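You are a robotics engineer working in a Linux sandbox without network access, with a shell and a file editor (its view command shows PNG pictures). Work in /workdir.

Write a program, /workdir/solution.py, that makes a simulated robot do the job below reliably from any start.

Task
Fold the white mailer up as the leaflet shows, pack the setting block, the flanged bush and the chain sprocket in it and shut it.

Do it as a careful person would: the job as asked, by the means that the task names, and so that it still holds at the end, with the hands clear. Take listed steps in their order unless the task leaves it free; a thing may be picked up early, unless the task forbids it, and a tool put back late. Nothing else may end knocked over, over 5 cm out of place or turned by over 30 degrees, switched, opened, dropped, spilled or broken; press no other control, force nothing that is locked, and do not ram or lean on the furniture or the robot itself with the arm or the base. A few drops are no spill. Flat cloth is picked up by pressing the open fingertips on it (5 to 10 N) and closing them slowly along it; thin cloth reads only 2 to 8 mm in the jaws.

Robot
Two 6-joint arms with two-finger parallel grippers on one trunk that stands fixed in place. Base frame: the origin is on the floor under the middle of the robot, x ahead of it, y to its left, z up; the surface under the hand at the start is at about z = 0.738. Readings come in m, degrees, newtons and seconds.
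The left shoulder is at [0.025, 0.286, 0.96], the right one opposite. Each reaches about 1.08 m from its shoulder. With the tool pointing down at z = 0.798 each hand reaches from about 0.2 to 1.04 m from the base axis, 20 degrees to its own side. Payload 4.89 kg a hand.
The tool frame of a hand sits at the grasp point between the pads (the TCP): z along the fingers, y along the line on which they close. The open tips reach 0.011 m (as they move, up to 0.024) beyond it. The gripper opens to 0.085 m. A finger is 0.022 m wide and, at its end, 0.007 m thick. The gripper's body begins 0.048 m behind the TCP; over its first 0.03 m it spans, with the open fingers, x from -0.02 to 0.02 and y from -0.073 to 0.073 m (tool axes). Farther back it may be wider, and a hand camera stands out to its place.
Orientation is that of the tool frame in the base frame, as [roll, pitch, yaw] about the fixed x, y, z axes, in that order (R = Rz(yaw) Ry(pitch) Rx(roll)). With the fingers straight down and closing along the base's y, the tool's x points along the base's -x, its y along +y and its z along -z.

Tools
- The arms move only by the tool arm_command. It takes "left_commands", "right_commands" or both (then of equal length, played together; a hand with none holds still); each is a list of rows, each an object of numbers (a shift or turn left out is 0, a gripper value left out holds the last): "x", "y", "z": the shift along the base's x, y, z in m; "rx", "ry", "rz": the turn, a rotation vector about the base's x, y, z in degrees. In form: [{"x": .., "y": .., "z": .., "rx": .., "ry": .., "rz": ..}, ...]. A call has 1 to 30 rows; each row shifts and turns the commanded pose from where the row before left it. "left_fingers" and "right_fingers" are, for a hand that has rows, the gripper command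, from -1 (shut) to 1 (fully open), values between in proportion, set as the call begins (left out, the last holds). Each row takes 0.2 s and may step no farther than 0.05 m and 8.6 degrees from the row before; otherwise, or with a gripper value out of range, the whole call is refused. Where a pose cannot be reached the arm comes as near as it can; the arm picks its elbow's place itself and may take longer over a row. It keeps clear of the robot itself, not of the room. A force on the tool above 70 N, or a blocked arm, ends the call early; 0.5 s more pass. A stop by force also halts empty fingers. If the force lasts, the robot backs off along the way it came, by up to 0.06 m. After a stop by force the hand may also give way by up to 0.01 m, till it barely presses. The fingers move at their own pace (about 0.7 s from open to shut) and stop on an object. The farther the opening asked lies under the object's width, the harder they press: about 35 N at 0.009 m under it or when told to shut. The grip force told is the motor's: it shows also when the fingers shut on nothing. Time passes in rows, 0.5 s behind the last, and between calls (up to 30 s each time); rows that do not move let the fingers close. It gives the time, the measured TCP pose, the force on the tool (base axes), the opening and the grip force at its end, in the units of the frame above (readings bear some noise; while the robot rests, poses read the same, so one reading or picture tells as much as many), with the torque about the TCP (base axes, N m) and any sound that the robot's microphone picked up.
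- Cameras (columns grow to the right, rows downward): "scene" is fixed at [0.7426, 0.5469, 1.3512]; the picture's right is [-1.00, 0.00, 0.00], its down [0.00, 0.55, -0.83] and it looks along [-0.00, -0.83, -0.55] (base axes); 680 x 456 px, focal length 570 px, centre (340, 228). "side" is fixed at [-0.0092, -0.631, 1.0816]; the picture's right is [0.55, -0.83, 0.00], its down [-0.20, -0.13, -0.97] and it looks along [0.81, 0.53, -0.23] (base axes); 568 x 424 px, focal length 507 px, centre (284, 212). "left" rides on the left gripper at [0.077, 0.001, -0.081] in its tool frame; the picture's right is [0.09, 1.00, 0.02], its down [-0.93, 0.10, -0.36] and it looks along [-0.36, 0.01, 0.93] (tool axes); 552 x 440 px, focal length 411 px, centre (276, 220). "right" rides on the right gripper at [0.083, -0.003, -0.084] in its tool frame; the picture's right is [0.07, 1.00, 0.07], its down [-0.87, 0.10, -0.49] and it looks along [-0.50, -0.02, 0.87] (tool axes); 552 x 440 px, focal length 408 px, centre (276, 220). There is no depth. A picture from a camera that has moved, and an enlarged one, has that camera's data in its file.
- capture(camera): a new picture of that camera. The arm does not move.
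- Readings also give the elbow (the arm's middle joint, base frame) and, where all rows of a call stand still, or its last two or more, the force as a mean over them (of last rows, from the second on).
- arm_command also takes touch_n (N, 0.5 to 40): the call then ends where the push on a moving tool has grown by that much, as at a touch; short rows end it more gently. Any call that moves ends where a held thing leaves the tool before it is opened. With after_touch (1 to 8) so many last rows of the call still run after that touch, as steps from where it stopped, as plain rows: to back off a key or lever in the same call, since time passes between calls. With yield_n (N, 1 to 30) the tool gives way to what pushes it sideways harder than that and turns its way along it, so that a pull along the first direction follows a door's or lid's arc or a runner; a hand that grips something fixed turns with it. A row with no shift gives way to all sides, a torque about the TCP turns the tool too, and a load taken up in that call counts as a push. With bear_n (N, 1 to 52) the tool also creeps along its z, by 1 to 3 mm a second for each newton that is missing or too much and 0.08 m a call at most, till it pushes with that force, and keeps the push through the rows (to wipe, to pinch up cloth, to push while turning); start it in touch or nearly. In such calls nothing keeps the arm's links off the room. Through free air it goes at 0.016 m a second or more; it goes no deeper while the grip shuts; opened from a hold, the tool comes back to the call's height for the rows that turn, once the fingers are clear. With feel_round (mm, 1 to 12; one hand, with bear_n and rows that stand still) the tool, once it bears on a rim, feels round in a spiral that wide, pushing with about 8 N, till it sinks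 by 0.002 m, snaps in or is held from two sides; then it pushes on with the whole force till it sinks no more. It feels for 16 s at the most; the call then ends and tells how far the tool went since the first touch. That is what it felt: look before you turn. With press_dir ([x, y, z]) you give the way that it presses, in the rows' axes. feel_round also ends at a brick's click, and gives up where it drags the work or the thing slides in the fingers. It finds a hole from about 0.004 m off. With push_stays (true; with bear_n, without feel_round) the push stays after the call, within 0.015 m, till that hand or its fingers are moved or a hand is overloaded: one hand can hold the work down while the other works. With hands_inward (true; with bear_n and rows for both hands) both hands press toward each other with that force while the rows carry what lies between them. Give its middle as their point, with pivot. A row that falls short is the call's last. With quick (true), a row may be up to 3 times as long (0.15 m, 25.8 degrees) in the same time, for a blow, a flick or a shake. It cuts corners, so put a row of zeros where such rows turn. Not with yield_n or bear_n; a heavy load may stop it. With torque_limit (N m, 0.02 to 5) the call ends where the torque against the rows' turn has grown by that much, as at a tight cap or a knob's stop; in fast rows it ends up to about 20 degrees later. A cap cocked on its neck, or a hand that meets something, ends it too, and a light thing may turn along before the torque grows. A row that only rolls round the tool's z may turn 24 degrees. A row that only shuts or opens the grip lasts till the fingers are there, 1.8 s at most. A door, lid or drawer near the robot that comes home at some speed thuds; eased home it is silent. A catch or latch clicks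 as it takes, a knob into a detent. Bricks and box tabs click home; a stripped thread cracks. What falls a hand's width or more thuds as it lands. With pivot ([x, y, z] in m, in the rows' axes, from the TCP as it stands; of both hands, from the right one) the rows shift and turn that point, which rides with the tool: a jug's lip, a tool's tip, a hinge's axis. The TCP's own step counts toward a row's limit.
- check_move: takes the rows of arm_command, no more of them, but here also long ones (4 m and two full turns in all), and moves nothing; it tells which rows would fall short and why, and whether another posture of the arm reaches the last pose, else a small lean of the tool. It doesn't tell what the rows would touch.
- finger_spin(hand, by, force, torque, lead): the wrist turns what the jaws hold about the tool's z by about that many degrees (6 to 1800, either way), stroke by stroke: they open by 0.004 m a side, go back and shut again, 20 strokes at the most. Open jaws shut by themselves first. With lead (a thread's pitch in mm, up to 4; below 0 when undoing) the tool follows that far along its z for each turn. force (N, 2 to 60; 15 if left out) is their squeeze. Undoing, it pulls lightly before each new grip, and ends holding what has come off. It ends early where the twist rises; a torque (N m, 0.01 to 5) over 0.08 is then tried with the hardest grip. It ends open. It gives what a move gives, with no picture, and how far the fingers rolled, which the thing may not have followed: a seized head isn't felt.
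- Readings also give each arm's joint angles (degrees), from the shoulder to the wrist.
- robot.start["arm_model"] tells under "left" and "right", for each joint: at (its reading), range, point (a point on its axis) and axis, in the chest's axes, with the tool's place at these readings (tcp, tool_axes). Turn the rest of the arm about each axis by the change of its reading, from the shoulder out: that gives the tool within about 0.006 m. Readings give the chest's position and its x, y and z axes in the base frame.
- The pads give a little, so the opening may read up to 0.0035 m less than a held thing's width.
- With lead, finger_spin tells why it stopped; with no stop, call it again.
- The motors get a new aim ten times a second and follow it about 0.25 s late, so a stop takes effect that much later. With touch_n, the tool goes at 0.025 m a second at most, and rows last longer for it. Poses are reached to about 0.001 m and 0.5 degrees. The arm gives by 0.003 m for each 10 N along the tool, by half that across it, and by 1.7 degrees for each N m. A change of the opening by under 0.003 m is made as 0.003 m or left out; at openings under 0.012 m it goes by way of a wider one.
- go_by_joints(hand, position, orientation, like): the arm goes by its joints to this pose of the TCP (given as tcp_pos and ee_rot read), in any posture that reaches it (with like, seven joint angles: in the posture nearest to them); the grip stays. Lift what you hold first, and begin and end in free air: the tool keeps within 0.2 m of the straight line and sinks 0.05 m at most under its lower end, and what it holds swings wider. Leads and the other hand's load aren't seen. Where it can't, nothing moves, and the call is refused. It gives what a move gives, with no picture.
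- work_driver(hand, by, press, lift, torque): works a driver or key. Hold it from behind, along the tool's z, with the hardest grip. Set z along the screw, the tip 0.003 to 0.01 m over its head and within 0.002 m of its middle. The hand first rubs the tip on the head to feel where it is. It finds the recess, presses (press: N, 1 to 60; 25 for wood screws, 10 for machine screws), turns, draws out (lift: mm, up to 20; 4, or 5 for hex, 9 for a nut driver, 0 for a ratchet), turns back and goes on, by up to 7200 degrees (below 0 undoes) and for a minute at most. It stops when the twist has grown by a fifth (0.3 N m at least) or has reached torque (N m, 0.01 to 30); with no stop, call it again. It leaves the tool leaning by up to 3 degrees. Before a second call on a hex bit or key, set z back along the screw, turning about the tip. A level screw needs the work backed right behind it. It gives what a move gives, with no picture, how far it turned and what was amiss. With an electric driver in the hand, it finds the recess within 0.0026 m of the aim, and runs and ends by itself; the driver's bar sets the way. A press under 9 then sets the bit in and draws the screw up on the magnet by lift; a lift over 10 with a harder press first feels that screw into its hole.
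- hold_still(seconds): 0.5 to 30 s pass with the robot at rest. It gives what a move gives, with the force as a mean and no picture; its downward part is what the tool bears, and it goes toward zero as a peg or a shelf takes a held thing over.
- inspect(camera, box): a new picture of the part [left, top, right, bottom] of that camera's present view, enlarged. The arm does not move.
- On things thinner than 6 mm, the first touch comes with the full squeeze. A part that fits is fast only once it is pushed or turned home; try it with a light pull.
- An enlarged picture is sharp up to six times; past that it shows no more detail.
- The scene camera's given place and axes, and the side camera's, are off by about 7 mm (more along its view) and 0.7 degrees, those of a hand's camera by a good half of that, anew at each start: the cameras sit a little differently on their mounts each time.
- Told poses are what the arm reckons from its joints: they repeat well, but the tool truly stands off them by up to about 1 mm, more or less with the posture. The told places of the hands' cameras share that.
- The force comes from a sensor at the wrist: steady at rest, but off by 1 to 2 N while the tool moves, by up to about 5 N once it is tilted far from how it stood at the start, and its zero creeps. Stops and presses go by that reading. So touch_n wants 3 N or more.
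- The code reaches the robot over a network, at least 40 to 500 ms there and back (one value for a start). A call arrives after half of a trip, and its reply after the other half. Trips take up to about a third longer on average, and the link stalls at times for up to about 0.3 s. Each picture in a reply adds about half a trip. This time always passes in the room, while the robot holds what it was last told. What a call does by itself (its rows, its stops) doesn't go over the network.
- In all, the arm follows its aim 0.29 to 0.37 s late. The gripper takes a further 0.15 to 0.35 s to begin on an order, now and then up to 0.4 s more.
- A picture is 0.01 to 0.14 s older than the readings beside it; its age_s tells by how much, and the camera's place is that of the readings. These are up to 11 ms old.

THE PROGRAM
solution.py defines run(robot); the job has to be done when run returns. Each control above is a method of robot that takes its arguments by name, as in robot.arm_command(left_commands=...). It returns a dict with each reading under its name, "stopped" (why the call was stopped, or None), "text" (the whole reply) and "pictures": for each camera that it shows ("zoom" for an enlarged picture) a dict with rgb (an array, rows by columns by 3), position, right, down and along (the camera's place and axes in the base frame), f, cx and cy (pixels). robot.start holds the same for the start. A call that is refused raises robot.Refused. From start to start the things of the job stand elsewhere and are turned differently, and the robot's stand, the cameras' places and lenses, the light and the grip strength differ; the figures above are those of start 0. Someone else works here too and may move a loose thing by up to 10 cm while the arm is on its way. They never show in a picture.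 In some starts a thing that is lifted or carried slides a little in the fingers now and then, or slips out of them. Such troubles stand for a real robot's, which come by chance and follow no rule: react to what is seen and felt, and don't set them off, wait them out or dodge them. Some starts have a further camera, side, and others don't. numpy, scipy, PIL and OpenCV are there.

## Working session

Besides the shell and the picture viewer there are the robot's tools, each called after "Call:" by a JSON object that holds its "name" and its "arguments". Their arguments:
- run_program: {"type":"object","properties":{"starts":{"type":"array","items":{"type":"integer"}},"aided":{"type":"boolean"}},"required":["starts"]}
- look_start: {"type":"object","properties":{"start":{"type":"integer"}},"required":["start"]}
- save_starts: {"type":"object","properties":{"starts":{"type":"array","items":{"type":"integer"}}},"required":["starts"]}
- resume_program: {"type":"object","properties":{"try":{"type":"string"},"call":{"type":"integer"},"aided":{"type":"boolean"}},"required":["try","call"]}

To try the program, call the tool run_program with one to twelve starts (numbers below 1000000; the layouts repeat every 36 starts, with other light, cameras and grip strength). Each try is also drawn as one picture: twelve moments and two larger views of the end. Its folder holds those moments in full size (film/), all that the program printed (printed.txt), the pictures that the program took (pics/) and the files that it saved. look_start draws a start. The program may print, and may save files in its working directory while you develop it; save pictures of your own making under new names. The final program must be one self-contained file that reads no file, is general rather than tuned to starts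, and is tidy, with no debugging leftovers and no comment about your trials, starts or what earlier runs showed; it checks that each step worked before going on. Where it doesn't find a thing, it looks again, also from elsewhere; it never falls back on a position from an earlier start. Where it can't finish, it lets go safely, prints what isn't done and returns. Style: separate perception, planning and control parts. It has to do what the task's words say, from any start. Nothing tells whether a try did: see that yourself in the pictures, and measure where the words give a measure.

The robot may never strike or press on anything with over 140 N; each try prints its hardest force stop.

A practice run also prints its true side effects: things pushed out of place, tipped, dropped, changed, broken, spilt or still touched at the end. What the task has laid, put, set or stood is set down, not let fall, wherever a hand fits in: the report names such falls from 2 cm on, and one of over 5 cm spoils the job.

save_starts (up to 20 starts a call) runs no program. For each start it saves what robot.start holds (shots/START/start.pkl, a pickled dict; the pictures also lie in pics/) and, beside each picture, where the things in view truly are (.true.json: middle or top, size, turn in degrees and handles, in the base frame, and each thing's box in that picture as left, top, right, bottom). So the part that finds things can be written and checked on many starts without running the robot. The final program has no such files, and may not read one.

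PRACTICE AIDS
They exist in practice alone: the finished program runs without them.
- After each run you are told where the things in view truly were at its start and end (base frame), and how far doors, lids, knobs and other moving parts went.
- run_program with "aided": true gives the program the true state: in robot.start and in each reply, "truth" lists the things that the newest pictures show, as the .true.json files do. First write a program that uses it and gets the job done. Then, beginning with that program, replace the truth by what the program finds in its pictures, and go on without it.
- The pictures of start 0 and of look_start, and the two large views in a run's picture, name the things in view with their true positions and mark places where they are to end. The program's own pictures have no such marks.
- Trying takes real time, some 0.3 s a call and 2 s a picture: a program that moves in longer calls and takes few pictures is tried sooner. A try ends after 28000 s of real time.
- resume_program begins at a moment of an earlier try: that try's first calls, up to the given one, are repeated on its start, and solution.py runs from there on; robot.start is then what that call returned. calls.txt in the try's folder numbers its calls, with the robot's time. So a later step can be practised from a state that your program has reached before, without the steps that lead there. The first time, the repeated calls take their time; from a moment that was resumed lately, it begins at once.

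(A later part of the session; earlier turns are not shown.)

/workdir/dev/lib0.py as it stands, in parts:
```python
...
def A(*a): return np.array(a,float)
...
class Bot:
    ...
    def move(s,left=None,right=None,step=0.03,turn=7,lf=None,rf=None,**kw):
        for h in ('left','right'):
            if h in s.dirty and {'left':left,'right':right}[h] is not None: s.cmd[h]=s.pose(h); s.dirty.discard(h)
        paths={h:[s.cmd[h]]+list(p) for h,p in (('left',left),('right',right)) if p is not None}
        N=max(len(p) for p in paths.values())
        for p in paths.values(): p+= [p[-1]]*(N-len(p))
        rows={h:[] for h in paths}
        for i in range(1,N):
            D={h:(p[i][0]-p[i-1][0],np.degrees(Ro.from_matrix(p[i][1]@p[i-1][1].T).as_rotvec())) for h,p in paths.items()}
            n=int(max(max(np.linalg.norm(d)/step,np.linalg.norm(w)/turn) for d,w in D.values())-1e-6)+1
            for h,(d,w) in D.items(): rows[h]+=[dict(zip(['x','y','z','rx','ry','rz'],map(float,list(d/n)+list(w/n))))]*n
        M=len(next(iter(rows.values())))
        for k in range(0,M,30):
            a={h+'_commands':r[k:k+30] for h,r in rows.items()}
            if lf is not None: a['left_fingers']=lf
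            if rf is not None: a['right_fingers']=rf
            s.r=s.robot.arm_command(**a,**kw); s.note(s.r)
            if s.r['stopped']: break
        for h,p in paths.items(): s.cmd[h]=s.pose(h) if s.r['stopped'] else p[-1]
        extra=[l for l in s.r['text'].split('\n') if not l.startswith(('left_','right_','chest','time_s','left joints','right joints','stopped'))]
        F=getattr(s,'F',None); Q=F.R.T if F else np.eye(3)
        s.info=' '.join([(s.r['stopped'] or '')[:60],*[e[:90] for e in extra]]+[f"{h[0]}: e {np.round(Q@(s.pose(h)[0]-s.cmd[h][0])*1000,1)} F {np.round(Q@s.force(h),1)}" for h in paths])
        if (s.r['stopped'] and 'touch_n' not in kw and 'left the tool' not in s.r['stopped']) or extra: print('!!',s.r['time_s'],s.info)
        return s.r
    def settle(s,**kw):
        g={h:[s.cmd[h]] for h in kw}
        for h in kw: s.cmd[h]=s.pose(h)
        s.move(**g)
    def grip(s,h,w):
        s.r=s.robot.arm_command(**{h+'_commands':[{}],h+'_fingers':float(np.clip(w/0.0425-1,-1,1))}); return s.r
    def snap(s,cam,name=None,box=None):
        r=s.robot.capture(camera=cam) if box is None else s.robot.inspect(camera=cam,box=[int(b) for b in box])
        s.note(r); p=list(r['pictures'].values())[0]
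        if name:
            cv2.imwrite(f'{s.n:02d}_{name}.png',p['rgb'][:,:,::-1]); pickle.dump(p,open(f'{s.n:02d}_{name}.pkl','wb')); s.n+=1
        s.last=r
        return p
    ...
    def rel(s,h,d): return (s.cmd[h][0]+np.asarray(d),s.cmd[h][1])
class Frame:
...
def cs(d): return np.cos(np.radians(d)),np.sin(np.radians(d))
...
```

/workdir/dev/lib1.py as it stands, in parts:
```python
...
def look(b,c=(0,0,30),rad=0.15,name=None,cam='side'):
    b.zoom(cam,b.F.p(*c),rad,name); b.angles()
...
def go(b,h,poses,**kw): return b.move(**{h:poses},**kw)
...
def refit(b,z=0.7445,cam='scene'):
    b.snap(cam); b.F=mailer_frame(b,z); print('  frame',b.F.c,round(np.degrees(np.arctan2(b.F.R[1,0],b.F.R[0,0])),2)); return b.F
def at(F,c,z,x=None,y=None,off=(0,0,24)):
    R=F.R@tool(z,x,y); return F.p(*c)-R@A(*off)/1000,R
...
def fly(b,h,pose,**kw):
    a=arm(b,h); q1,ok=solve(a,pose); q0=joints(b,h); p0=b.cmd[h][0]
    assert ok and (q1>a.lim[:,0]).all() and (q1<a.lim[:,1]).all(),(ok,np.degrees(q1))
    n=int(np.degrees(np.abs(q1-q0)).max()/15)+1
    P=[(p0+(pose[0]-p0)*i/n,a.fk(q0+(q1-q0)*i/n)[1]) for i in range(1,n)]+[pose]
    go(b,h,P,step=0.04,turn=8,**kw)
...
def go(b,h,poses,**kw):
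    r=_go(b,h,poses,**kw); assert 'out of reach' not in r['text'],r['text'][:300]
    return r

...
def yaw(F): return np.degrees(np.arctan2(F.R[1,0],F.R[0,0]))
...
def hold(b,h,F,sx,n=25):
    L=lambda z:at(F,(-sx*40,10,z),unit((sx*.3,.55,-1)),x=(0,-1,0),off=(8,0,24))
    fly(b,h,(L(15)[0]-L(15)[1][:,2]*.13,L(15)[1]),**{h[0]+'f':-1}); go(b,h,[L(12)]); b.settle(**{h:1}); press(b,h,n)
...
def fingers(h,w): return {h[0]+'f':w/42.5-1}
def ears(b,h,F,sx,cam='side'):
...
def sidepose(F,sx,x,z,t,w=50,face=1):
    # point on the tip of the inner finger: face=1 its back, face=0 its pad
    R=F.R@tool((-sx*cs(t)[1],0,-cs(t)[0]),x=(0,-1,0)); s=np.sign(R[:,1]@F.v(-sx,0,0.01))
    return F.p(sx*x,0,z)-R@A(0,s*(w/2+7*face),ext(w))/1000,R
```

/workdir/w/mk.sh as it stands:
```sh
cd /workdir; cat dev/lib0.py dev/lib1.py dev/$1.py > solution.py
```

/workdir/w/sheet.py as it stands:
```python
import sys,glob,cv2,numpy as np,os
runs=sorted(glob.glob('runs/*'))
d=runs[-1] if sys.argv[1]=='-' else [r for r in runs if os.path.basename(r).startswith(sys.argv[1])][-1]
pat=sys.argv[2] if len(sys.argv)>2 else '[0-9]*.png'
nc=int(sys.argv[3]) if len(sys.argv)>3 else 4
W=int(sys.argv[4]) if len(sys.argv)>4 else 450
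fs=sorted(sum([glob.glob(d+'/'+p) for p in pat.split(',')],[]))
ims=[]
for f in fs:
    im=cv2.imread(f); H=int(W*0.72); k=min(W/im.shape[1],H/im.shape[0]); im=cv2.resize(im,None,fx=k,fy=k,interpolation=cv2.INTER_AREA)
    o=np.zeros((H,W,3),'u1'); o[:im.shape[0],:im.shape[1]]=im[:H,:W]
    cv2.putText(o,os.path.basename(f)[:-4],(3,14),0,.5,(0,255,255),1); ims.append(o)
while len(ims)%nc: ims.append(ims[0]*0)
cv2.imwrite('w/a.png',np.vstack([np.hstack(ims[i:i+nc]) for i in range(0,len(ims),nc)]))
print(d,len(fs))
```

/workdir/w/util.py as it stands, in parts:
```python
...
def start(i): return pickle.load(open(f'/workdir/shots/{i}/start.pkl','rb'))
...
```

```bash
cd /workdir && tail -5 runs/026_start28/calls.txt | cut -c1-600; python3 - <<'EOF'
import pickle,numpy as np
np.set_printoptions(precision=3,suppress=True)
m=pickle.load(open('shots/28/start.pkl','rb'))['arm_model']
for h in m:
    print(h)
    for k,v in m[h].items(): print(k,np.array(v))
EOF
python3 w/sheet.py 026 'film/1*.png' 2 680
```

```text
81 237.7 s arm_command
82 240.2 s arm_command
83 242.1 s arm_command
84 242.1 s capture
85 245.5 s arm_command
left
at [ 10.04   2.86   0.   105.3  108.15  89.96  10.06]
range [[-170.  170.]
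 [ -95.  112.]
 [   0.    0.]
 [   2.  164.]
 [ -66.  273.]
 [-170.  170.]
 [-175.  175.]]
point [[0.06  0.42  0.   ]
 [0.036 0.284 0.   ]
 [0.036 0.284 0.   ]
 [0.08  0.409 0.424]
 [0.446 0.344 0.302]
 [0.424 0.219 0.302]
 [0.523 0.202 0.202]]
axis [[ 0.     0.    -1.   ]
 [ 0.174  0.985  0.   ]
 [ 0.     0.     0.   ]
 [ 0.174  0.985  0.   ]
 [-0.174 -0.985  0.   ]
 [ 0.985 -0.174 -0.   ]
 [ 0.     0.001  1.   ]]
slides [False False False False False False False]
tcp [0.523 0.202 0.06 ]
tool_axes [[-1.    -0.     0.   ]
 [-0.     1.    -0.001]
 [-0.    -0.001 -1.   ]]
right
at [ -7.27  11.     0.    94.98 106.04  89.99  -7.31]
range [[-170.  170.]
 [ -95.  112.]
 [   0.    0.]
 [   2.  164.]
 [ -66.  273.]
 [-170.  170.]
 [-175.  175.]]
point [[ 0.06  -0.42   0.   ]
 [ 0.077 -0.283  0.   ]
 [ 0.077 -0.283  0.   ]
 [ 0.141 -0.423  0.417]
 [ 0.515 -0.471  0.309]
 [ 0.531 -0.345  0.309]
 [ 0.63  -0.358  0.209]]
axis [[ 0.     0.     1.   ]
 [ 0.127  0.992  0.   ]
 [ 0.     0.     0.   ]
 [ 0.127  0.992  0.   ]
 [-0.127 -0.992  0.   ]
 [-0.992  0.127 -0.001]
 [ 0.001  0.    -1.   ]]
slides [False False False False False False False]
tcp [ 0.631 -0.358  0.067]
tool_axes [[-1.    -0.001 -0.001]
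 [-0.001  1.     0.   ]
 [ 0.001  0.    -1.   ]]
runs/026_start28 2
```

View /workdir/w/a.png

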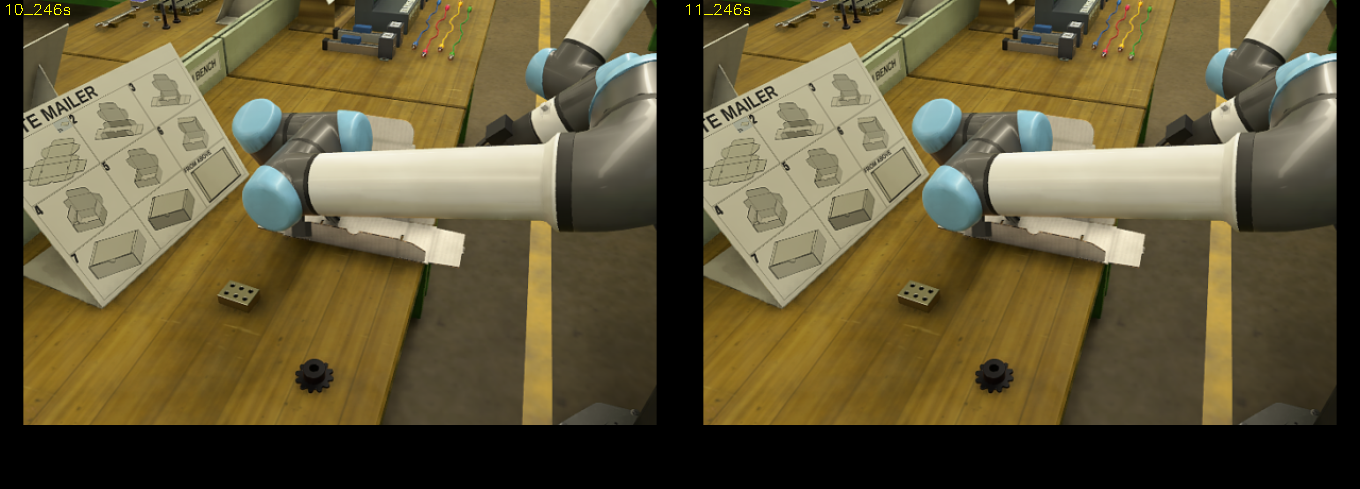

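```bash
cd /workdir && sed -i 's/\[e\[:90\] for e in extra\]/[e[:200] for e in extra]/' dev/lib0.py && sed -i "s/assert 'out of reach' not in r\['text'\],r\['text'\]\[:300\]/assert 'out of reach' not in r['text']/" dev/lib1.py && cat >> dev/lib1.py <<'EOF'
def carry(b,h,F,G,xs):
    P=lambda H,z:at(H,(0,-54,z),(0,0,-1),x=(xs,0,0))
    fly(b,h,P(F,150),**fingers(h,40)); go(b,h,[P(F,22)]); print(b.r[h+'_joint angles']); b.grip(h,0)
    d=(yaw(G)-yaw(F)+180)%360-180
    go(b,h,[P(Frame(F.c+(G.c-F.c)*t,yaw(F)+d*t),22) for t in np.linspace(0,1,20)[1:]]); b.settle(**{h:1}); print(b.r[h+'_joint angles'])
    b.grip(h,.03); go(b,h,[P(G,150)])
EOF
cat > dev/e9.py <<'EOF'
def run(robot):
    b=Bot(robot)
    F=refit(b)
    carry(b,'left',F,Frame([.609,-.0735,.7445],-100),1)
    F=refit(b,cam='side')
    hold(b,'left',F,1)
    F=refit(b,cam='side')
    h='right'; sx=1
    ears(b,h,F,sx)
    def S(x,z,t,y=0,**k):
        P=sidepose(F,sx,x,z,t,**k); return P[0]+F.v(0,y/1000,0),P[1]
    go(b,h,[b.rel(h,F.v(sx*.07,0,.04))]); fly(b,h,S(215,40,55,-42),**fingers(h,50)); go(b,h,[S(205,-18,55,-42),S(174,-18,55,-42)]); print(b.r[h+'_joint angles']); b.settle(right=1)
    look(b,(100,0,30),0.13,'s')
    def up(a): c,s=cs(a); return S(83+89*c+1.5*s,1.5+89*s-1.5*c,np.interp(a,[35,90],[55,35]),np.interp(a,[10,45],[-42,0]))
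    for a0,a1 in ((-10,30),(30,60),(60,90)):
        go(b,h,[up(a) for a in np.linspace(a0,a1,6)[1:]]); look(b,(100,0,50),0.13,'u%d'%a1)
    def roll(p):
        c,s=cs(p); c2,s2=cs(p/2)
        return S(83-6*s2-33*s+1.5*c,51.5+6*c2+33*c+1.5*s,np.interp(p,[0,100],[35,0]),face=np.interp(p,[70,110],[1,0]))
    for a0,a1 in ((0,30),(30,60),(60,90),(90,120),(120,150)):
        go(b,h,[roll(a) for a in np.linspace(a0,a1,6)[1:]]); look(b,(70,0,50),0.11,'r%d'%a1)
    look(b,(70,0,30),0.1,'e','scene')
EOF
sh w/mk.sh e9
```

```text
(no output)
```

Call:
{"name": "resume_program", "arguments": {"try": "023_start28", "call": 76, "aided": true}}

```text
start 28: the program ran to its end; ended at 308 s after 58 calls; force stops 1, the hardest at 90 N; side effects: spares box is still touched; spares box right inner is still touched; picture: runs/027_start28/film.png
truly, at the start (base frame, m): white mailer middle [0.739, -0.076, 0.746], turned -87.0 degrees; setting block middle [0.897, 0.148, 0.754], turned -17.0 degrees; white mailer inside top [0.743, -0.076, 0.747], turned -87.0 degrees; flanged bush middle [0.927, -0.371, 0.754], turned -156.0 degrees; chain sprocket middle [0.758, 0.278, 0.755], turned 176.0 degrees; white mailer right inner wall middle [0.747, -0.238, 0.746], turned to 0.0 degrees (shut 90.0, open 0.0); white mailer right front ear middle [0.67, -0.182, 0.746], turned to -0.0 degrees (shut 90.0, open 0.0); white mailer right wall top middle [0.746, -0.211, 0.746], turned to -0.0 degrees (shut 90.0, open 0.0); white mailer right outer wall middle [0.744, -0.184, 0.746], turned to -0.0 degrees (shut 90.0, open 0.0); white mailer left front ear middle [0.659, 0.022, 0.746], turned to -0.0 degrees (shut 90.0, open 0.0); white mailer left inner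 wall middle [0.73, 0.087, 0.746], turned to 0.0 degrees (shut 90.0, open 0.0); white mailer left wall top middle [0.731, 0.06, 0.746], turned to -0.0 degrees (shut 90.0, open 0.0); white mailer right back ear middle [0.819, -0.174, 0.746], turned to 0.0 degrees (shut 90.0, open 0.0); white mailer left outer wall middle [0.733, 0.032, 0.746], turned to -0.0 degrees (shut 90.0, open 0.0); white mailer front wall middle [0.663, -0.08, 0.746], turned to 0.0 degrees (shut 90.0, open 0.0); white mailer left back ear middle [0.808, 0.03, 0.746], turned to 0.0 degrees (shut 90.0, open 0.0)
truly, at the end (base frame, m): white mailer middle [0.609, -0.073, 0.746], turned -99.0 degrees; setting block middle [0.897, 0.148, 0.754], turned -17.0 degrees; white mailer inside top [0.613, -0.073, 0.747], turned -99.0 degrees; flanged bush middle [0.927, -0.371, 0.754], turned -156.0 degrees; chain sprocket middle [0.758, 0.278, 0.755], turned 176.0 degrees; white mailer right wall top middle [0.596, -0.15, 0.797], turned to 61.9 degrees (shut 90.0, open 0.0); white mailer right outer wall middle [0.596, -0.154, 0.771], turned to 91.7 degrees (shut 90.0, open 0.0); white mailer right inner wall middle [0.599, -0.134, 0.779], turned to 81.0 degrees (shut 90.0, open 0.0); white mailer right front ear middle [0.563, -0.143, 0.773], turned to 97.3 degrees (shut 90.0, open 0.0); white mailer right back ear middle [0.631, -0.154, 0.773], turned to 97.4 degrees (shut 90.0, open 0.0); white mailer left outer wall middle [0.627, 0.034, 0.746], turned to 0.7 degrees (shut 90.0, open 0.0); white mailer back wall middle [0.666, -0.082, 0.77], turned to 77.3 degrees (shut 90.0, open 0.0); white mailer left back ear middle [0.682, 0.019, 0.768], turned to -1.2 degrees (shut 90.0, open 0.0); white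 mailer front wall middle [0.554, -0.063, 0.77], turned to 78.5 degrees (shut 90.0, open 0.0); white mailer left front ear middle [0.57, 0.037, 0.769], turned to -1.2 degrees (shut 90.0, open 0.0); white mailer left wall top middle [0.632, 0.061, 0.747], turned to 0.1 degrees (shut 90.0, open 0.0)
truly, parts that move: white mailer right inner wall turns from 90 (shut) to 0 (open) degrees: 0 at the start, 0 to 81 on the way, 81 at the end; white mailer right front ear turns from 90 (shut) to 0 (open) degrees: -0 at the start, -1.4 to 172 on the way, 97.3 at the end; white mailer right wall top turns from 90 (shut) to 0 (open) degrees: -0 at the start, -0 to 67.7 on the way, 61.9 at the end; white mailer right outer wall turns from 90 (shut) to 0 (open) degrees: -0 at the start, -1.7 to 93.6 on the way, 91.7 at the end; white mailer left front ear turns from 90 (shut) to 0 (open) degrees: -0 at the start, -1.2 to -0 on the way, -1.2 at the end; white mailer left inner wall turns from 90 (shut) to 0 (open) degrees: 0 at the start, 0 to 0.2 on the way, 0.2 at the end; white mailer left wall top turns from 90 (shut) to 0 (open) degrees: -0 at the start, -0 to 0.1 on the way, 0.1 at the end; white mailer right back ear turns from 90 (shut) to 0 (open) degrees: 0 at the start, -1.3 to 172 on the way, 97.4 at the end
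2 0. ] F [-0.7  2.1  0.8] | bw=78 fw=79 lbe=-1 lfe=-1 rbe=99 rlw=-1 (0.607, -0.073, -100.0, 0)
[-24.2, 42.6, 0.0, 133.0, 157.0, 37.3, -23.2]
   r: e [0.1 0.7 0.2] F [0.2 1.1 1.4] | bw=78 fw=79 lbe=-1 lfe=-1 l=-1 (0.607, -0.073, -100.0, 0)
   r: e [  0.6 -12.8  -5.7] F [  5.2 -35.3 -17.6] | bw=78 fw=79 lbe=-1 lfe=-1 l=-1 riw=7 row=25 rwt=8 (0.607, -0.073, -100.0, 0)
!! 295.4 stopped in row 4 (right hand): the force on the tool passed  stops so far: 1, the hardest at 90 N r: e [0. 0. 0.] F [ 4.8 -2.7  2.2]
  stopped in row 4 (right hand): the force on the tool passed  stops so far: 1, the hardest at 90 N r: e [0. 0. 0.] F [ 4.8 -2.7  2.2] | bw=78 fw=79 lbe=-1 lfe=-1 l=-1 riw=6 row=32 rwt=6 (0.608, -0.072, -100.0, 0)
!! 298.4  stops so far: 1, the hardest at 90 N r: e [-0.2 -0.5 -1.3] F [0.8 2.2 1.1]
   stops so far: 1, the hardest at 90 N r: e [-0.2 -0.5 -1.3] F [0.8 2.2 1.1] | bw=78 fw=79 lbe=-1 lfe=-1 low=1 rbe=99 rfe=97 riw=5 rlw=-1 row=86 rwt=6 (0.61, -0.073, -99.0, 0)
!! 300.3  stops so far: 1, the hardest at 90 N r: e [ 0.  -0.5 -0.4] F [1.6 0.9 0.3]
   stops so far: 1, the hardest at 90 N r: e [ 0.  -0.5 -0.4] F [1.6 0.9 0.3] | bw=78 fw=79 lbe=-1 lfe=-1 low=1 rbe=104 rfe=107 riw=10 rlw=-1 row=93 rwt=12 (0.609, -0.073, -99.0, 0)
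!! 302.0  stops so far: 1, the hardest at 90 N r: e [-0.  -0.2 -0.2] F [0.7 1.3 2.4]
   stops so far: 1, the hardest at 90 N r: e [-0.  -0.2 -0.2] F [0.7 1.3 2.4] | bw=78 fw=79 lbe=-1 lfe=-1 low=1 rbe=107 rfe=110 riw=13 rlw=-1 row=94 rwt=36 (0.609, -0.073, -99.0, 0)
!! 303.8  stops so far: 1, the hardest at 90 N r: e [ 0.  -0.8 -0.7] F [1.5 0.4 2.2]
   stops so far: 1, the hardest at 90 N r: e [ 0.  -0.8 -0.7] F [1.5 0.4 2.2] | bw=78 fw=79 lbe=-1 lfe=-1 low=1 rbe=107 rfe=110 riw=12 rlw=-1 row=94 rwt=68 (0.609, -0.073, -99.0, 0)
!! 305.5  stops so far: 1, the hardest at 90 N r: e [-0.8 -0.1  0.5] F [-0.5  0.4  5.3]
   stops so far: 1, the hardest at 90 N r: e [-0.8 -0.1  0.5] F [-0.5  0.4  5.3] | bw=78 fw=79 lbe=-1 lfe=-1 low=1 rbe=105 rfe=108 riw=44 rlw=-1 row=93 rwt=67 (0.609, -0.073, -99.0, 0)
!! 307.3  stops so far: 1, the hardest at 90 N r: e [-1.  -0.1 -0.1] F [-1.3  0.3  4. ]
   stops so far: 1, the hardest at 90 N r: e [-1.  -0.1 -0.1] F [-1.3  0.3  4. ] | bw=77 fw=78 lbe=-1 lfe=-1 low=1 rbe=98 rfe=98 riw=81 row=92 rwt=62 (0.609, -0.073, -99.0, 0)
   stops so far: 1, the hardest at 90 N r: e [-1.  -0.1 -0.1] F [-1.3  0.3  4. ] | bw=77 fw=78 lbe=-1 lfe=-1 low=1 rbe=98 rfe=97 riw=81 row=92 rwt=62 (0.609, -0.073, -99.0, 0)
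```

```bash
cd /workdir && head -16 runs/027_start28/printed.txt | cut -c1-200; python3 w/sheet.py 027 '[0-9]*.png' 4 450
```

```text
  frame [ 0.6462 -0.0314  0.7445] 169.73
[23.0, 43.3, 0.0, 84.1, 127.6, 90.0, 12.8]
[33.1, 40.6, 0.0, 89.0, 129.5, 89.8, 112.9]
  frame [ 0.606  -0.0722  0.7445] -100.42
  frame [ 0.6062 -0.0728  0.7445] -100.45
[-22.6, 17.9, 0.0, 143.3, 141.8, 32.0, -112.7]
   r: e [0.4 0.2 0.4] F [-0.3  2.5  0.9] | bw=77 fw=82 lbe=-1 lfe=-1 rfe=134 (0.606, -0.073, -100.0, 0)
   r: e [ 0.1 -0.7  0.2] F [-1.1  0.9  2.3] | bw=77 fw=90 lbe=-1 lfe=-1 rfe=172 (0.607, -0.073, -100.0, 0)
   r: e [-0.6  0.4  0.3] F [-1.4  2.4  0.7] | bw=77 fw=79 lbe=-1 lfe=-1 rfe=97 (0.607, -0.073, -100.0, 0)
   r: e [ 0.1  0.2 -0.3] F [-0.   1.8  0.5] | bw=82 fw=79 lbe=-1 lfe=-1 rbe=133 rfe=97 rlw=-1 (0.607, -0.073, -100.0, 0)
   r: e [0.4 1.4 0.1] F [-1.4  6.9  2.4] | bw=90 fw=79 lbe=-1 lfe=-1 rbe=172 rfe=97 rlw=-1 (0.606, -0.073, -101.0, 0)
   r: e [0.6 0.2 0. ] F [-0.7  2.1  0.8] | bw=78 fw=79 lbe=-1 lfe=-1 rbe=99 rlw=-1 (0.607, -0.073, -100.0, 0)
[-24.2, 42.6, 0.0, 133.0, 157.0, 37.3, -23.2]
   r: e [0.1 0.7 0.2] F [0.2 1.1 1.4] | bw=78 fw=79 lbe=-1 lfe=-1 l=-1 (0.607, -0.073, -100.0, 0)
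   r: e [  0.6 -12.8  -5.7] F [  5.2 -35.3 -17.6] | bw=78 fw=79 lbe=-1 lfe=-1 l=-1 riw=7 row=25 rwt=8 (0.607, -0.073, -100.0, 0)
!! 295.4 stopped in row 4 (right hand): the force on the tool passed  stops so far: 1, the hardest at 90 N r: e [0. 0. 0.] F [ 4.8 -2.7  2.2]
runs/027_start28 16
```

View /workdir/w/a.png

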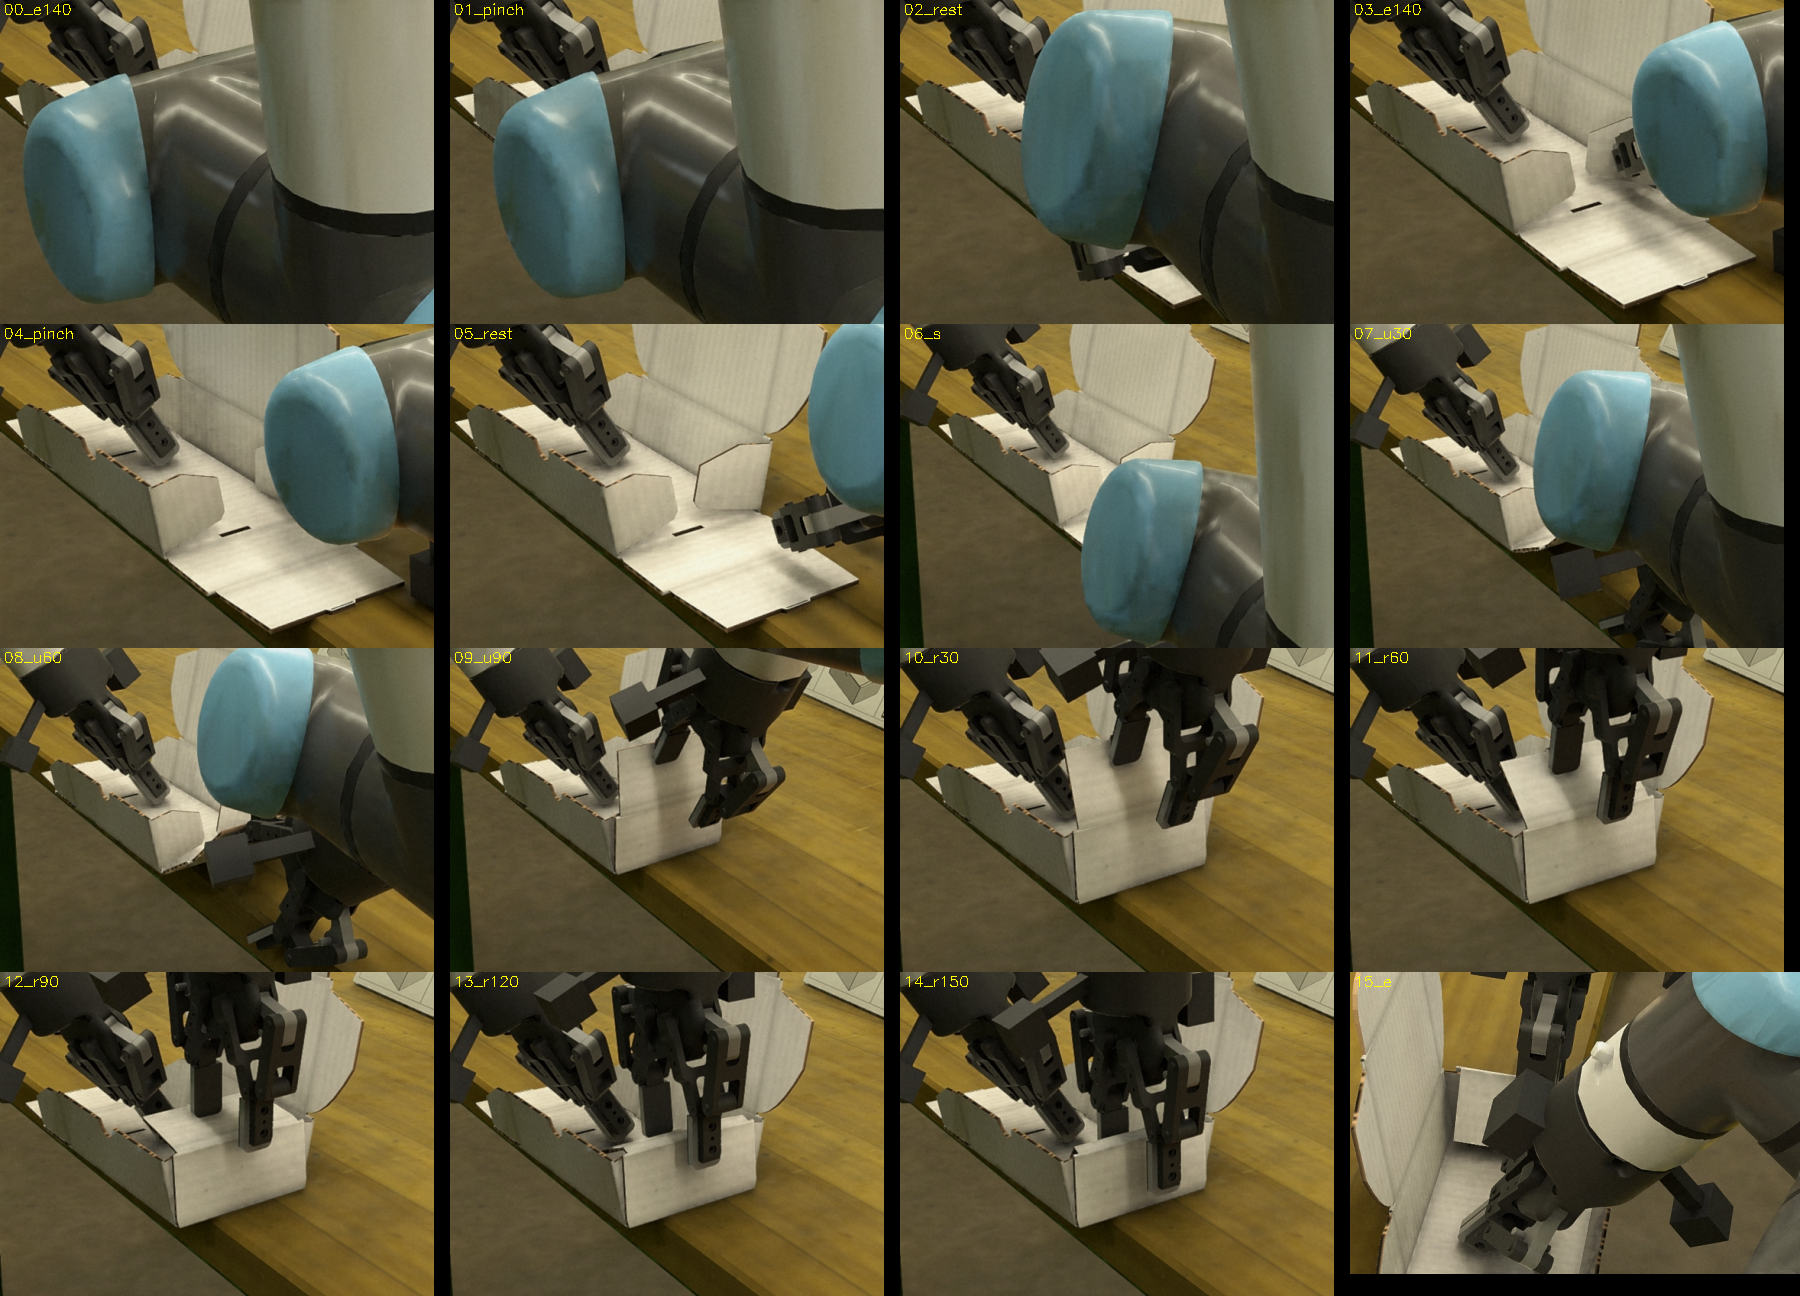

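```bash
cd /workdir && sed -i "s/'right joints','stopped'))/'right joints','stopped','stops so far'))/" dev/lib0.py && tail -2 runs/027_start28/calls.txt && cat > dev/e10.py <<'EOF'
def run(robot):
    b=Bot(robot)
    F=refit(b,cam='side')
    h='right'; sx=1
    for w in (36,26,20,15,10,5):
        go(b,h,[at(F,(80,0,26),(0,0,-1),x=(0,-1,0))]*4,**fingers(h,w)); look(b,(70,0,30),0.08,'p%d'%w); print(b.r['right_gripper_width'],b.r['right_grip_force'])
    b.grip(h,.03); go(b,h,[b.rel(h,A(0,0,.1))]);look(b,(70,0,30),0.08,'up'); look(b,(70,0,30),0.08,'e','scene'); b.snap('right','r')
EOF
sh w/mk.sh e10
```

```text
133 307.4 s inspect
134 307.5 s inspect
```

Call:
{"name": "resume_program", "arguments": {"try": "027_start28", "call": 134, "aided": true}}

```text
start 28: the program ran to its end; ended at 323 s after 20 calls; force stops 1, the hardest at 90 N; side effects: spares box is still touched; picture: runs/028_start28/film.png
truly, at the start (base frame, m): white mailer middle [0.739, -0.076, 0.746], turned -87.0 degrees; setting block middle [0.897, 0.148, 0.754], turned -17.0 degrees; white mailer inside top [0.743, -0.076, 0.747], turned -87.0 degrees; flanged bush middle [0.927, -0.371, 0.754], turned -156.0 degrees; chain sprocket middle [0.758, 0.278, 0.755], turned 176.0 degrees; white mailer right inner wall middle [0.747, -0.238, 0.746], turned to 0.0 degrees (shut 90.0, open 0.0); white mailer right front ear middle [0.67, -0.182, 0.746], turned to -0.0 degrees (shut 90.0, open 0.0); white mailer right wall top middle [0.746, -0.211, 0.746], turned to -0.0 degrees (shut 90.0, open 0.0); white mailer right outer wall middle [0.744, -0.184, 0.746], turned to -0.0 degrees (shut 90.0, open 0.0); white mailer left front ear middle [0.659, 0.022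, 0.746], turned to -0.0 degrees (shut 90.0, open 0.0); white mailer left inner wall middle [0.73, 0.087, 0.746], turned to 0.0 degrees (shut 90.0, open 0.0); white mailer left wall top middle [0.731, 0.06, 0.746], turned to -0.0 degrees (shut 90.0, open 0.0); white mailer right back ear middle [0.819, -0.174, 0.746], turned to 0.0 degrees (shut 90.0, open 0.0); white mailer left outer wall middle [0.733, 0.032, 0.746], turned to -0.0 degrees (shut 90.0, open 0.0); white mailer front wall middle [0.663, -0.08, 0.746], turned to 0.0 degrees (shut 90.0, open 0.0); white mailer left back ear middle [0.808, 0.03, 0.746], turned to 0.0 degrees (shut 90.0, open 0.0)
truly, at the end (base frame, m): white mailer middle [0.609, -0.076, 0.746], turned -99.0 degrees; setting block middle [0.897, 0.148, 0.754], turned -17.0 degrees; white mailer inside top [0.613, -0.077, 0.747], turned -99.0 degrees; flanged bush middle [0.927, -0.371, 0.754], turned -156.0 degrees; chain sprocket middle [0.758, 0.278, 0.755], turned 176.0 degrees; white mailer left outer wall middle [0.626, 0.03, 0.746], turned to 0.7 degrees (shut 90.0, open 0.0); white mailer back wall middle [0.664, -0.085, 0.77], turned to 79.6 degrees (shut 90.0, open 0.0); white mailer left back ear middle [0.681, 0.015, 0.769], turned to -1.2 degrees (shut 90.0, open 0.0); white mailer front wall middle [0.554, -0.067, 0.77], turned to 79.6 degrees (shut 90.0, open 0.0); white mailer left front ear middle [0.57, 0.033, 0.769], turned to -1.2 degrees (shut 90.0, open 0.0); white mailer right lid wing middle [0.664, -0.176, 0.844], turned to -0.9 degrees (shut 90.0, open 0.0); white mailer left wall top middle [0.631, 0.058, 0.747], turned to 0.1 degrees (shut 90.0, open 0.0); white mailer right inner wall middle [0.595, -0.166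, 0.802], turned to 68.3 degrees (shut 90.0, open 0.0); white mailer left lid wing middle [0.693, 0.001, 0.844], turned to 0.1 degrees (shut 90.0, open 0.0); white mailer lid middle [0.678, -0.087, 0.843], turned to -0.7 degrees (shut 90.0, open 0.0); white mailer right wall top middle [0.591, -0.188, 0.789], turned to 35.0 degrees (shut 90.0, open 0.0)
truly, parts that move: white mailer right inner wall turns from 90 (shut) to 0 (open) degrees: 0 at the start, 0 to 121.6 on the way, 68.3 at the end; white mailer right front ear turns from 90 (shut) to 0 (open) degrees: -0 at the start, -1.4 to 172 on the way, 89.1 at the end; white mailer right wall top turns from 90 (shut) to 0 (open) degrees: -0 at the start, -0 to 67.7 on the way, 35 at the end; white mailer right outer wall turns from 90 (shut) to 0 (open) degrees: -0 at the start, -1.7 to 93.6 on the way, 88.5 at the end; white mailer left front ear turns from 90 (shut) to 0 (open) degrees: -0 at the start, -1.2 to -0 on the way, -1.2 at the end; white mailer left inner wall turns from 90 (shut) to 0 (open) degrees: 0 at the start, 0 to 0.2 on the way, 0.2 at the end; white mailer left wall top turns from 90 (shut) to 0 (open) degrees: -0 at the start, -0 to 0.1 on the way, 0.1 at the end; white mailer right back ear turns from 90 (shut) to 0 (open) degrees: 0 at the start, -1.3 to 172 on the way, 89.1 at the end
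  frame [ 0.6094 -0.0726  0.7445] -99.37
   r: e [ 0.2 -0.6 -1.9] F [-2.5 -0.1  0.9] | bw=77 fw=78 lbe=-1 lfe=-1 low=1 rbe=89 rfe=89 riw=89 rlw=-1 row=88 rwt=61 (0.609, -0.074, -99.0, 0)
0.0369 1.0
   r: e [ 0.1 -0.4 -1.6] F [-2.9 -0.7  0.9] | bw=78 fw=78 lbe=-1 lfe=-1 low=1 rbe=89 rfe=89 riw=97 row=88 rwt=60 (0.609, -0.075, -99.0, 0)
0.0264 1.5
   r: e [-0.1 -0.2 -1.4] F [-3.5  0.3  0.3] | bw=78 fw=78 lbe=-1 lfe=-1 low=1 rbe=89 rfe=89 riw=100 row=89 rwt=59 (0.609, -0.077, -99.0, 0)
0.0207 1.3
   r: e [ 1.  -0.  -1.2] F [0.3 0.  0.1] | bw=78 fw=79 lbe=-1 lfe=-1 low=1 rbe=89 rfe=89 riw=107 row=89 rwt=57 (0.609, -0.077, -99.0, 0)
0.0167 5.1
   r: e [ 1.3 -0.2 -1.2] F [ 2.9 -0.6  3.1] | bw=79 fw=79 lbe=-1 lfe=-1 low=1 rbe=90 rfe=89 riw=113 row=90 rwt=57 (0.609, -0.076, -99.0, 0)
0.0141 10.0
   r: e [ 1.6  0.2 -1.1] F [ 2.8 -1.7  3.3] | bw=79 fw=80 lbe=-1 lfe=-1 low=1 rbe=90 rfe=90 riw=122 rlw=-1 row=91 rwt=57 (0.61, -0.075, -99.0, 0)
0.0091 17.2
   r: e [ 0.7  0.5 -1.6] F [-0.6  0.4  0.1] | bw=80 fw=80 lbe=-1 lfe=-1 low=1 l=-1 riw=68 rlw=-1 rwt=35 (0.609, -0.076, -99.0, 0)
   r: e [ 0.7  0.5 -1.6] F [-0.6  0.4  0.1] | bw=80 fw=80 lbe=-1 lfe=-1 low=1 l=-1 riw=68 rlw=-1 rwt=35 (0.609, -0.076, -99.0, 0)
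```

```bash
cd /workdir && python3 w/sheet.py 028 '0[0256].png,0[0256]_*.png' 2 700
```

```text
runs/028_start28 4
```

View /workdir/w/a.png

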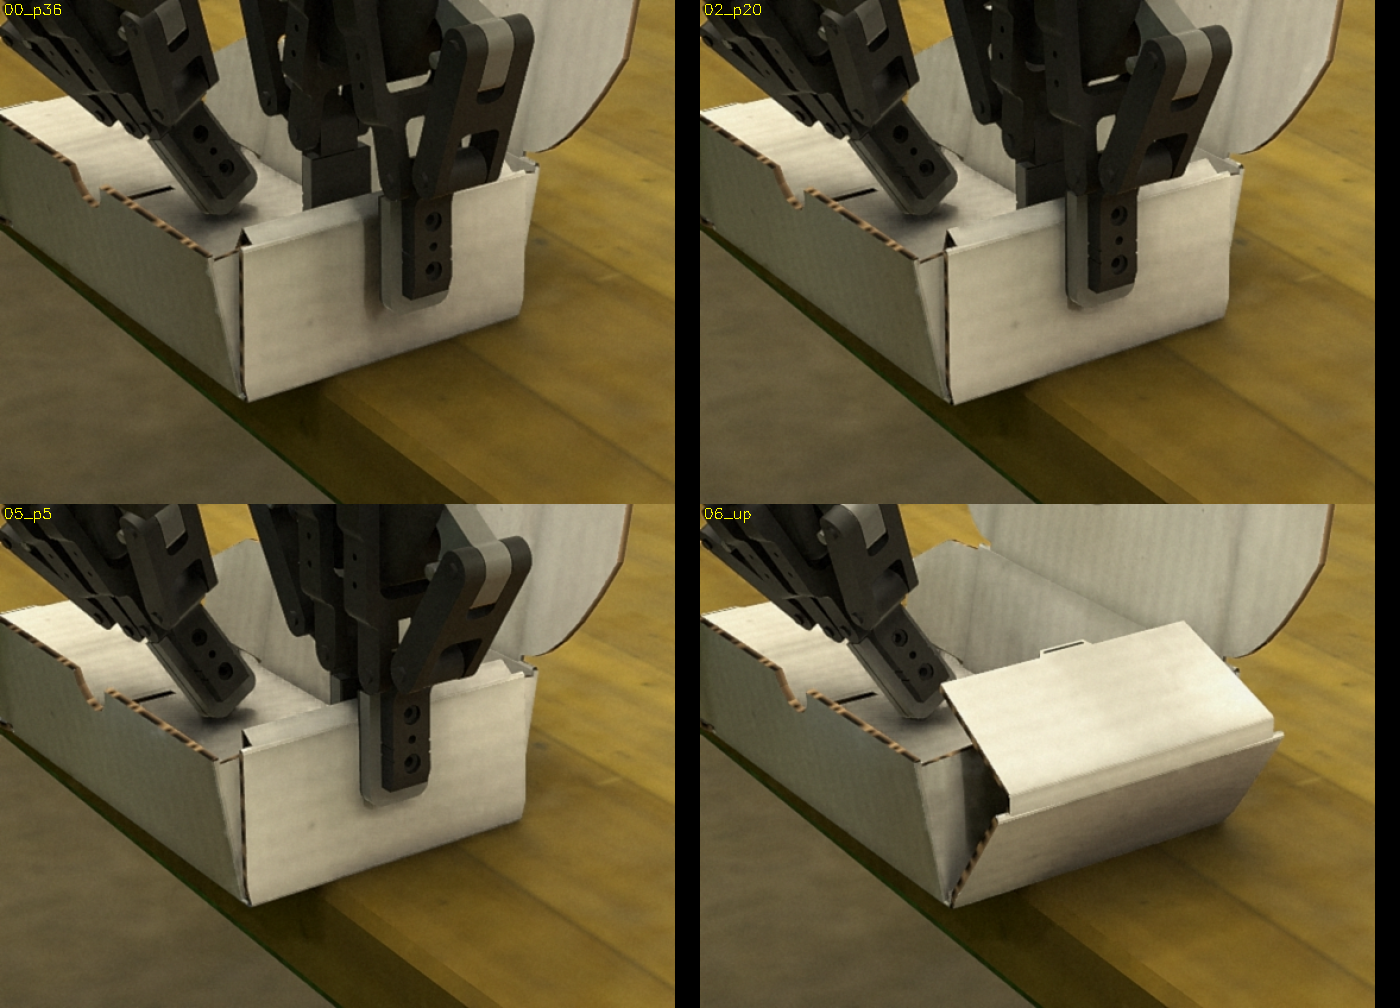

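```bash
cd /workdir && cat > dev/e10.py <<'EOF'
def run(robot):
    b=Bot(robot)
    F=refit(b,cam='side')
    h='right'; sx=1
    P=lambda z,x=80:at(F,(x,0,z),(0,0,-1),x=(0,-1,0))
    for w in (26,5):
        go(b,h,[P(28)]*5,**fingers(h,w)); look(b,(70,0,30),0.08,'p%d'%w); print(b.r['right_gripper_width'],b.r['right_grip_force'])
    for z in (25,22,19,16):
        go(b,h,[P(z)]); look(b,(70,0,30),0.08,'z%d'%z); print(b.r['right_gripper_width'],b.r['right_grip_force'])
    b.grip(h,.03); go(b,h,[b.rel(h,A(0,0,.1))]);look(b,(70,0,30),0.08,'up'); look(b,(70,0,30),0.08,'e','scene'); b.snap('right','r')
EOF
sh w/mk.sh e10
```

```text
(no output)
```

Call:
{"name": "resume_program", "arguments": {"try": "027_start28", "call": 134, "aided": true}}

```text
start 28: the program ran to its end; ended at 320 s after 20 calls; force stops 0; side effects: spares box is still touched; picture: runs/029_start28/film.png
truly, at the start (base frame, m): white mailer middle [0.739, -0.076, 0.746], turned -87.0 degrees; setting block middle [0.897, 0.148, 0.754], turned -17.0 degrees; white mailer inside top [0.743, -0.076, 0.747], turned -87.0 degrees; flanged bush middle [0.927, -0.371, 0.754], turned -156.0 degrees; chain sprocket middle [0.758, 0.278, 0.755], turned 176.0 degrees; white mailer right inner wall middle [0.747, -0.238, 0.746], turned to 0.0 degrees (shut 90.0, open 0.0); white mailer right front ear middle [0.67, -0.182, 0.746], turned to -0.0 degrees (shut 90.0, open 0.0); white mailer right wall top middle [0.746, -0.211, 0.746], turned to -0.0 degrees (shut 90.0, open 0.0); white mailer right outer wall middle [0.744, -0.184, 0.746], turned to -0.0 degrees (shut 90.0, open 0.0); white mailer left front ear middle [0.659, 0.022, 0.746], turned to -0.0 degrees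 (shut 90.0, open 0.0); white mailer left inner wall middle [0.73, 0.087, 0.746], turned to 0.0 degrees (shut 90.0, open 0.0); white mailer left wall top middle [0.731, 0.06, 0.746], turned to -0.0 degrees (shut 90.0, open 0.0); white mailer right back ear middle [0.819, -0.174, 0.746], turned to 0.0 degrees (shut 90.0, open 0.0); white mailer left outer wall middle [0.733, 0.032, 0.746], turned to -0.0 degrees (shut 90.0, open 0.0); white mailer front wall middle [0.663, -0.08, 0.746], turned to 0.0 degrees (shut 90.0, open 0.0); white mailer left back ear middle [0.808, 0.03, 0.746], turned to 0.0 degrees (shut 90.0, open 0.0)
truly, at the end (base frame, m): white mailer middle [0.609, -0.076, 0.746], turned -99.0 degrees; setting block middle [0.897, 0.148, 0.754], turned -17.0 degrees; white mailer inside top [0.613, -0.077, 0.747], turned -99.0 degrees; flanged bush middle [0.927, -0.371, 0.754], turned -156.0 degrees; chain sprocket middle [0.758, 0.278, 0.755], turned 176.0 degrees; white mailer left outer wall middle [0.627, 0.031, 0.746], turned to 0.6 degrees (shut 90.0, open 0.0); white mailer back wall middle [0.664, -0.085, 0.77], turned to 79.9 degrees (shut 90.0, open 0.0); white mailer left back ear middle [0.681, 0.016, 0.769], turned to -1.2 degrees (shut 90.0, open 0.0); white mailer front wall middle [0.554, -0.067, 0.77], turned to 79.9 degrees (shut 90.0, open 0.0); white mailer left front ear middle [0.57, 0.034, 0.769], turned to -1.2 degrees (shut 90.0, open 0.0); white mailer right lid wing middle [0.664, -0.176, 0.844], turned to -0.9 degrees (shut 90.0, open 0.0); white mailer right inner wall middle [0.595, -0.166, 0.801], turned to 69.9 degrees (shut 90.0, open 0.0); white mailer left wall top middle [0.631, 0.058, 0.747], turned to 0.1 degrees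 (shut 90.0, open 0.0); white mailer right wall top middle [0.591, -0.187, 0.789], turned to 35.0 degrees (shut 90.0, open 0.0); white mailer left lid wing middle [0.692, 0.001, 0.844], turned to 0.1 degrees (shut 90.0, open 0.0); white mailer lid middle [0.678, -0.087, 0.843], turned to -0.7 degrees (shut 90.0, open 0.0)
truly, parts that move: white mailer right inner wall turns from 90 (shut) to 0 (open) degrees: 0 at the start, 0 to 121.8 on the way, 69.9 at the end; white mailer right front ear turns from 90 (shut) to 0 (open) degrees: -0 at the start, -0 to 97.4 on the way, 89.1 at the end; white mailer right wall top turns from 90 (shut) to 0 (open) degrees: -0 at the start, -0 to 61.9 on the way, 35 at the end; white mailer right outer wall turns from 90 (shut) to 0 (open) degrees: -0 at the start, -0 to 91.7 on the way, 88.6 at the end; white mailer left front ear turns from 90 (shut) to 0 (open) degrees: -0 at the start, -1.2 to -0 on the way, -1.2 at the end; white mailer left inner wall turns from 90 (shut) to 0 (open) degrees: 0 at the start, 0 to 0 on the way, 0 at the end; white mailer left wall top turns from 90 (shut) to 0 (open) degrees: -0 at the start, -0 to 0.1 on the way, 0.1 at the end; white mailer right back ear turns from 90 (shut) to 0 (open) degrees: 0 at the start, 0 to 97.5 on the way, 89.1 at the end
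  frame [ 0.6094 -0.0726  0.7445] -99.37
   r: e [-0.1 -0.3 -1.6] F [-2.9 -0.3  0. ] | bw=77 fw=78 lbe=-1 lfe=-1 low=1 rbe=89 rfe=89 riw=96 rlw=-1 row=88 rwt=58 (0.609, -0.075, -99.0, 0)
0.0268 1.7
   r: e [ 1.   0.2 -1.3] F [2.4 0.7 0.6] | bw=79 fw=79 lbe=-1 lfe=-1 low=1 rbe=90 rfe=90 riw=122 rlw=-1 row=90 rwt=54 (0.61, -0.075, -99.0, 0)
0.0108 16.2
   r: e [1.1 0.2 1.5] F [ 1.7 -1.5  6.9] | bw=79 fw=79 lbe=-1 lfe=-1 low=1 rbe=90 rfe=90 riw=122 rlw=-1 row=90 rwt=55 (0.61, -0.075, -99.0, 0)
0.0104 15.0
   r: e [1.3 0.2 4.3] F [ 5.5 -2.5 14.4] | bw=79 fw=79 lbe=-1 lfe=-1 low=1 rbe=90 rfe=90 riw=121 rlw=-1 row=90 rwt=56 (0.61, -0.075, -99.0, 0)
0.0101 14.0
   r: e [1.7 0.3 6.3] F [ 6.3 -3.5 18.8] | bw=80 fw=80 lbe=-1 lfe=-1 low=1 rbe=90 rfe=90 riw=121 rlw=-1 row=90 rwt=58 (0.61, -0.075, -99.0, 0)
0.0091 13.2
   r: e [1.7 0.8 6.9] F [ 5.3 -3.3 18.8] | bw=80 fw=80 lbe=-1 lfe=-1 low=1 rbe=90 rfe=90 riw=120 rlw=-1 row=90 rwt=59 (0.61, -0.075, -99.0, 0)
0.0091 12.5
   r: e [ 1.  -0.5 -1.6] F [-0.   0.1  0. ] | bw=80 fw=80 lbe=-1 lfe=-1 l=-1 riw=70 rlw=-1 rwt=35 (0.609, -0.076, -99.0, 0)
   r: e [ 1.  -0.5 -1.6] F [-0.   0.1  0. ] | bw=80 fw=80 lbe=-1 lfe=-1 l=-1 riw=70 rlw=-1 rwt=35 (0.609, -0.076, -99.0, 0)
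```

```bash
cd /workdir && for d in runs/0{0,1,2}*; do if grep -q hold_still $d/calls.txt; then echo "== $d"; grep -n "hold_still" $d/solution.py | cut -c1-220; fi; done
```

```text
== runs/006_start28
93:    robot.hold_still(seconds=10)
== runs/008_start28
93:    robot.hold_still(seconds=10)
== runs/009_start28
94:    robot.hold_still(seconds=10)
== runs/010_start28
103:    robot.hold_still(seconds=20)
== runs/012_start28
115:    robot.hold_still(seconds=20); b.zoom('scene',F.p(0,-50,20),0.1); b.angles()
== runs/013_start28
103:    robot.hold_still(seconds=20); look('a')
114:        if dw: robot.hold_still(seconds=dw)
120:    robot.hold_still(seconds=30); look('a')
== runs/014_start28
115:        if dw: b.r=robot.hold_still(seconds=dw)
== runs/015_start28
== runs/016_start28
== runs/017_start28
== runs/018_start28
== runs/019_start28
166:    robot.hold_still(seconds=30); robot.hold_still(seconds=30); look(b,(0,80,80),0.2,'h')
== runs/020_start28
180:    robot.hold_still(seconds=30); robot.hold_still(seconds=30)
== runs/023_start28
209:        robot.hold_still(seconds=30); robot.hold_still(seconds=30)
== runs/024_start28
== runs/025_start28
218:        go(b,h,[at(F,(sx*58,sy*49,33),(-sx*.866,0,-.5),x=(0,0,-1),off=(-11,0,24))],**fingers(h,8)); b.robot.hold_still(seconds=3); look(b,(sx*70,0,30),0.1,'pinch',cam)
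== runs/026_start28
218:        go(b,h,[at(F,(sx*58,sy*49,33),(-sx*.866,0,-.5),x=(0,0,-1),off=(-11,0,24))],**fingers(h,8)); b.robot.hold_still(seconds=3); look(b,(sx*70,0,30),0.1,'pinch',cam)
== runs/027_start28
218:        go(b,h,[at(F,(sx*58,sy*49,33),(-sx*.866,0,-.5),x=(0,0,-1),off=(-11,0,24))],**fingers(h,8)); b.robot.hold_still(seconds=3); look(b,(sx*70,0,30),0.1,'pinch',cam)
== runs/028_start28
218:        go(b,h,[at(F,(sx*58,sy*49,33),(-sx*.866,0,-.5),x=(0,0,-1),off=(-11,0,24))],**fingers(h,8)); b.robot.hold_still(seconds=3); look(b,(sx*70,0,30),0.1,'pinch',cam)
== runs/029_start28
218:        go(b,h,[at(F,(sx*58,sy*49,33),(-sx*.866,0,-.5),x=(0,0,-1),off=(-11,0,24))],**fingers(h,8)); b.robot.hold_still(seconds=3); look(b,(sx*70,0,30),0.1,'pinch',cam)
```

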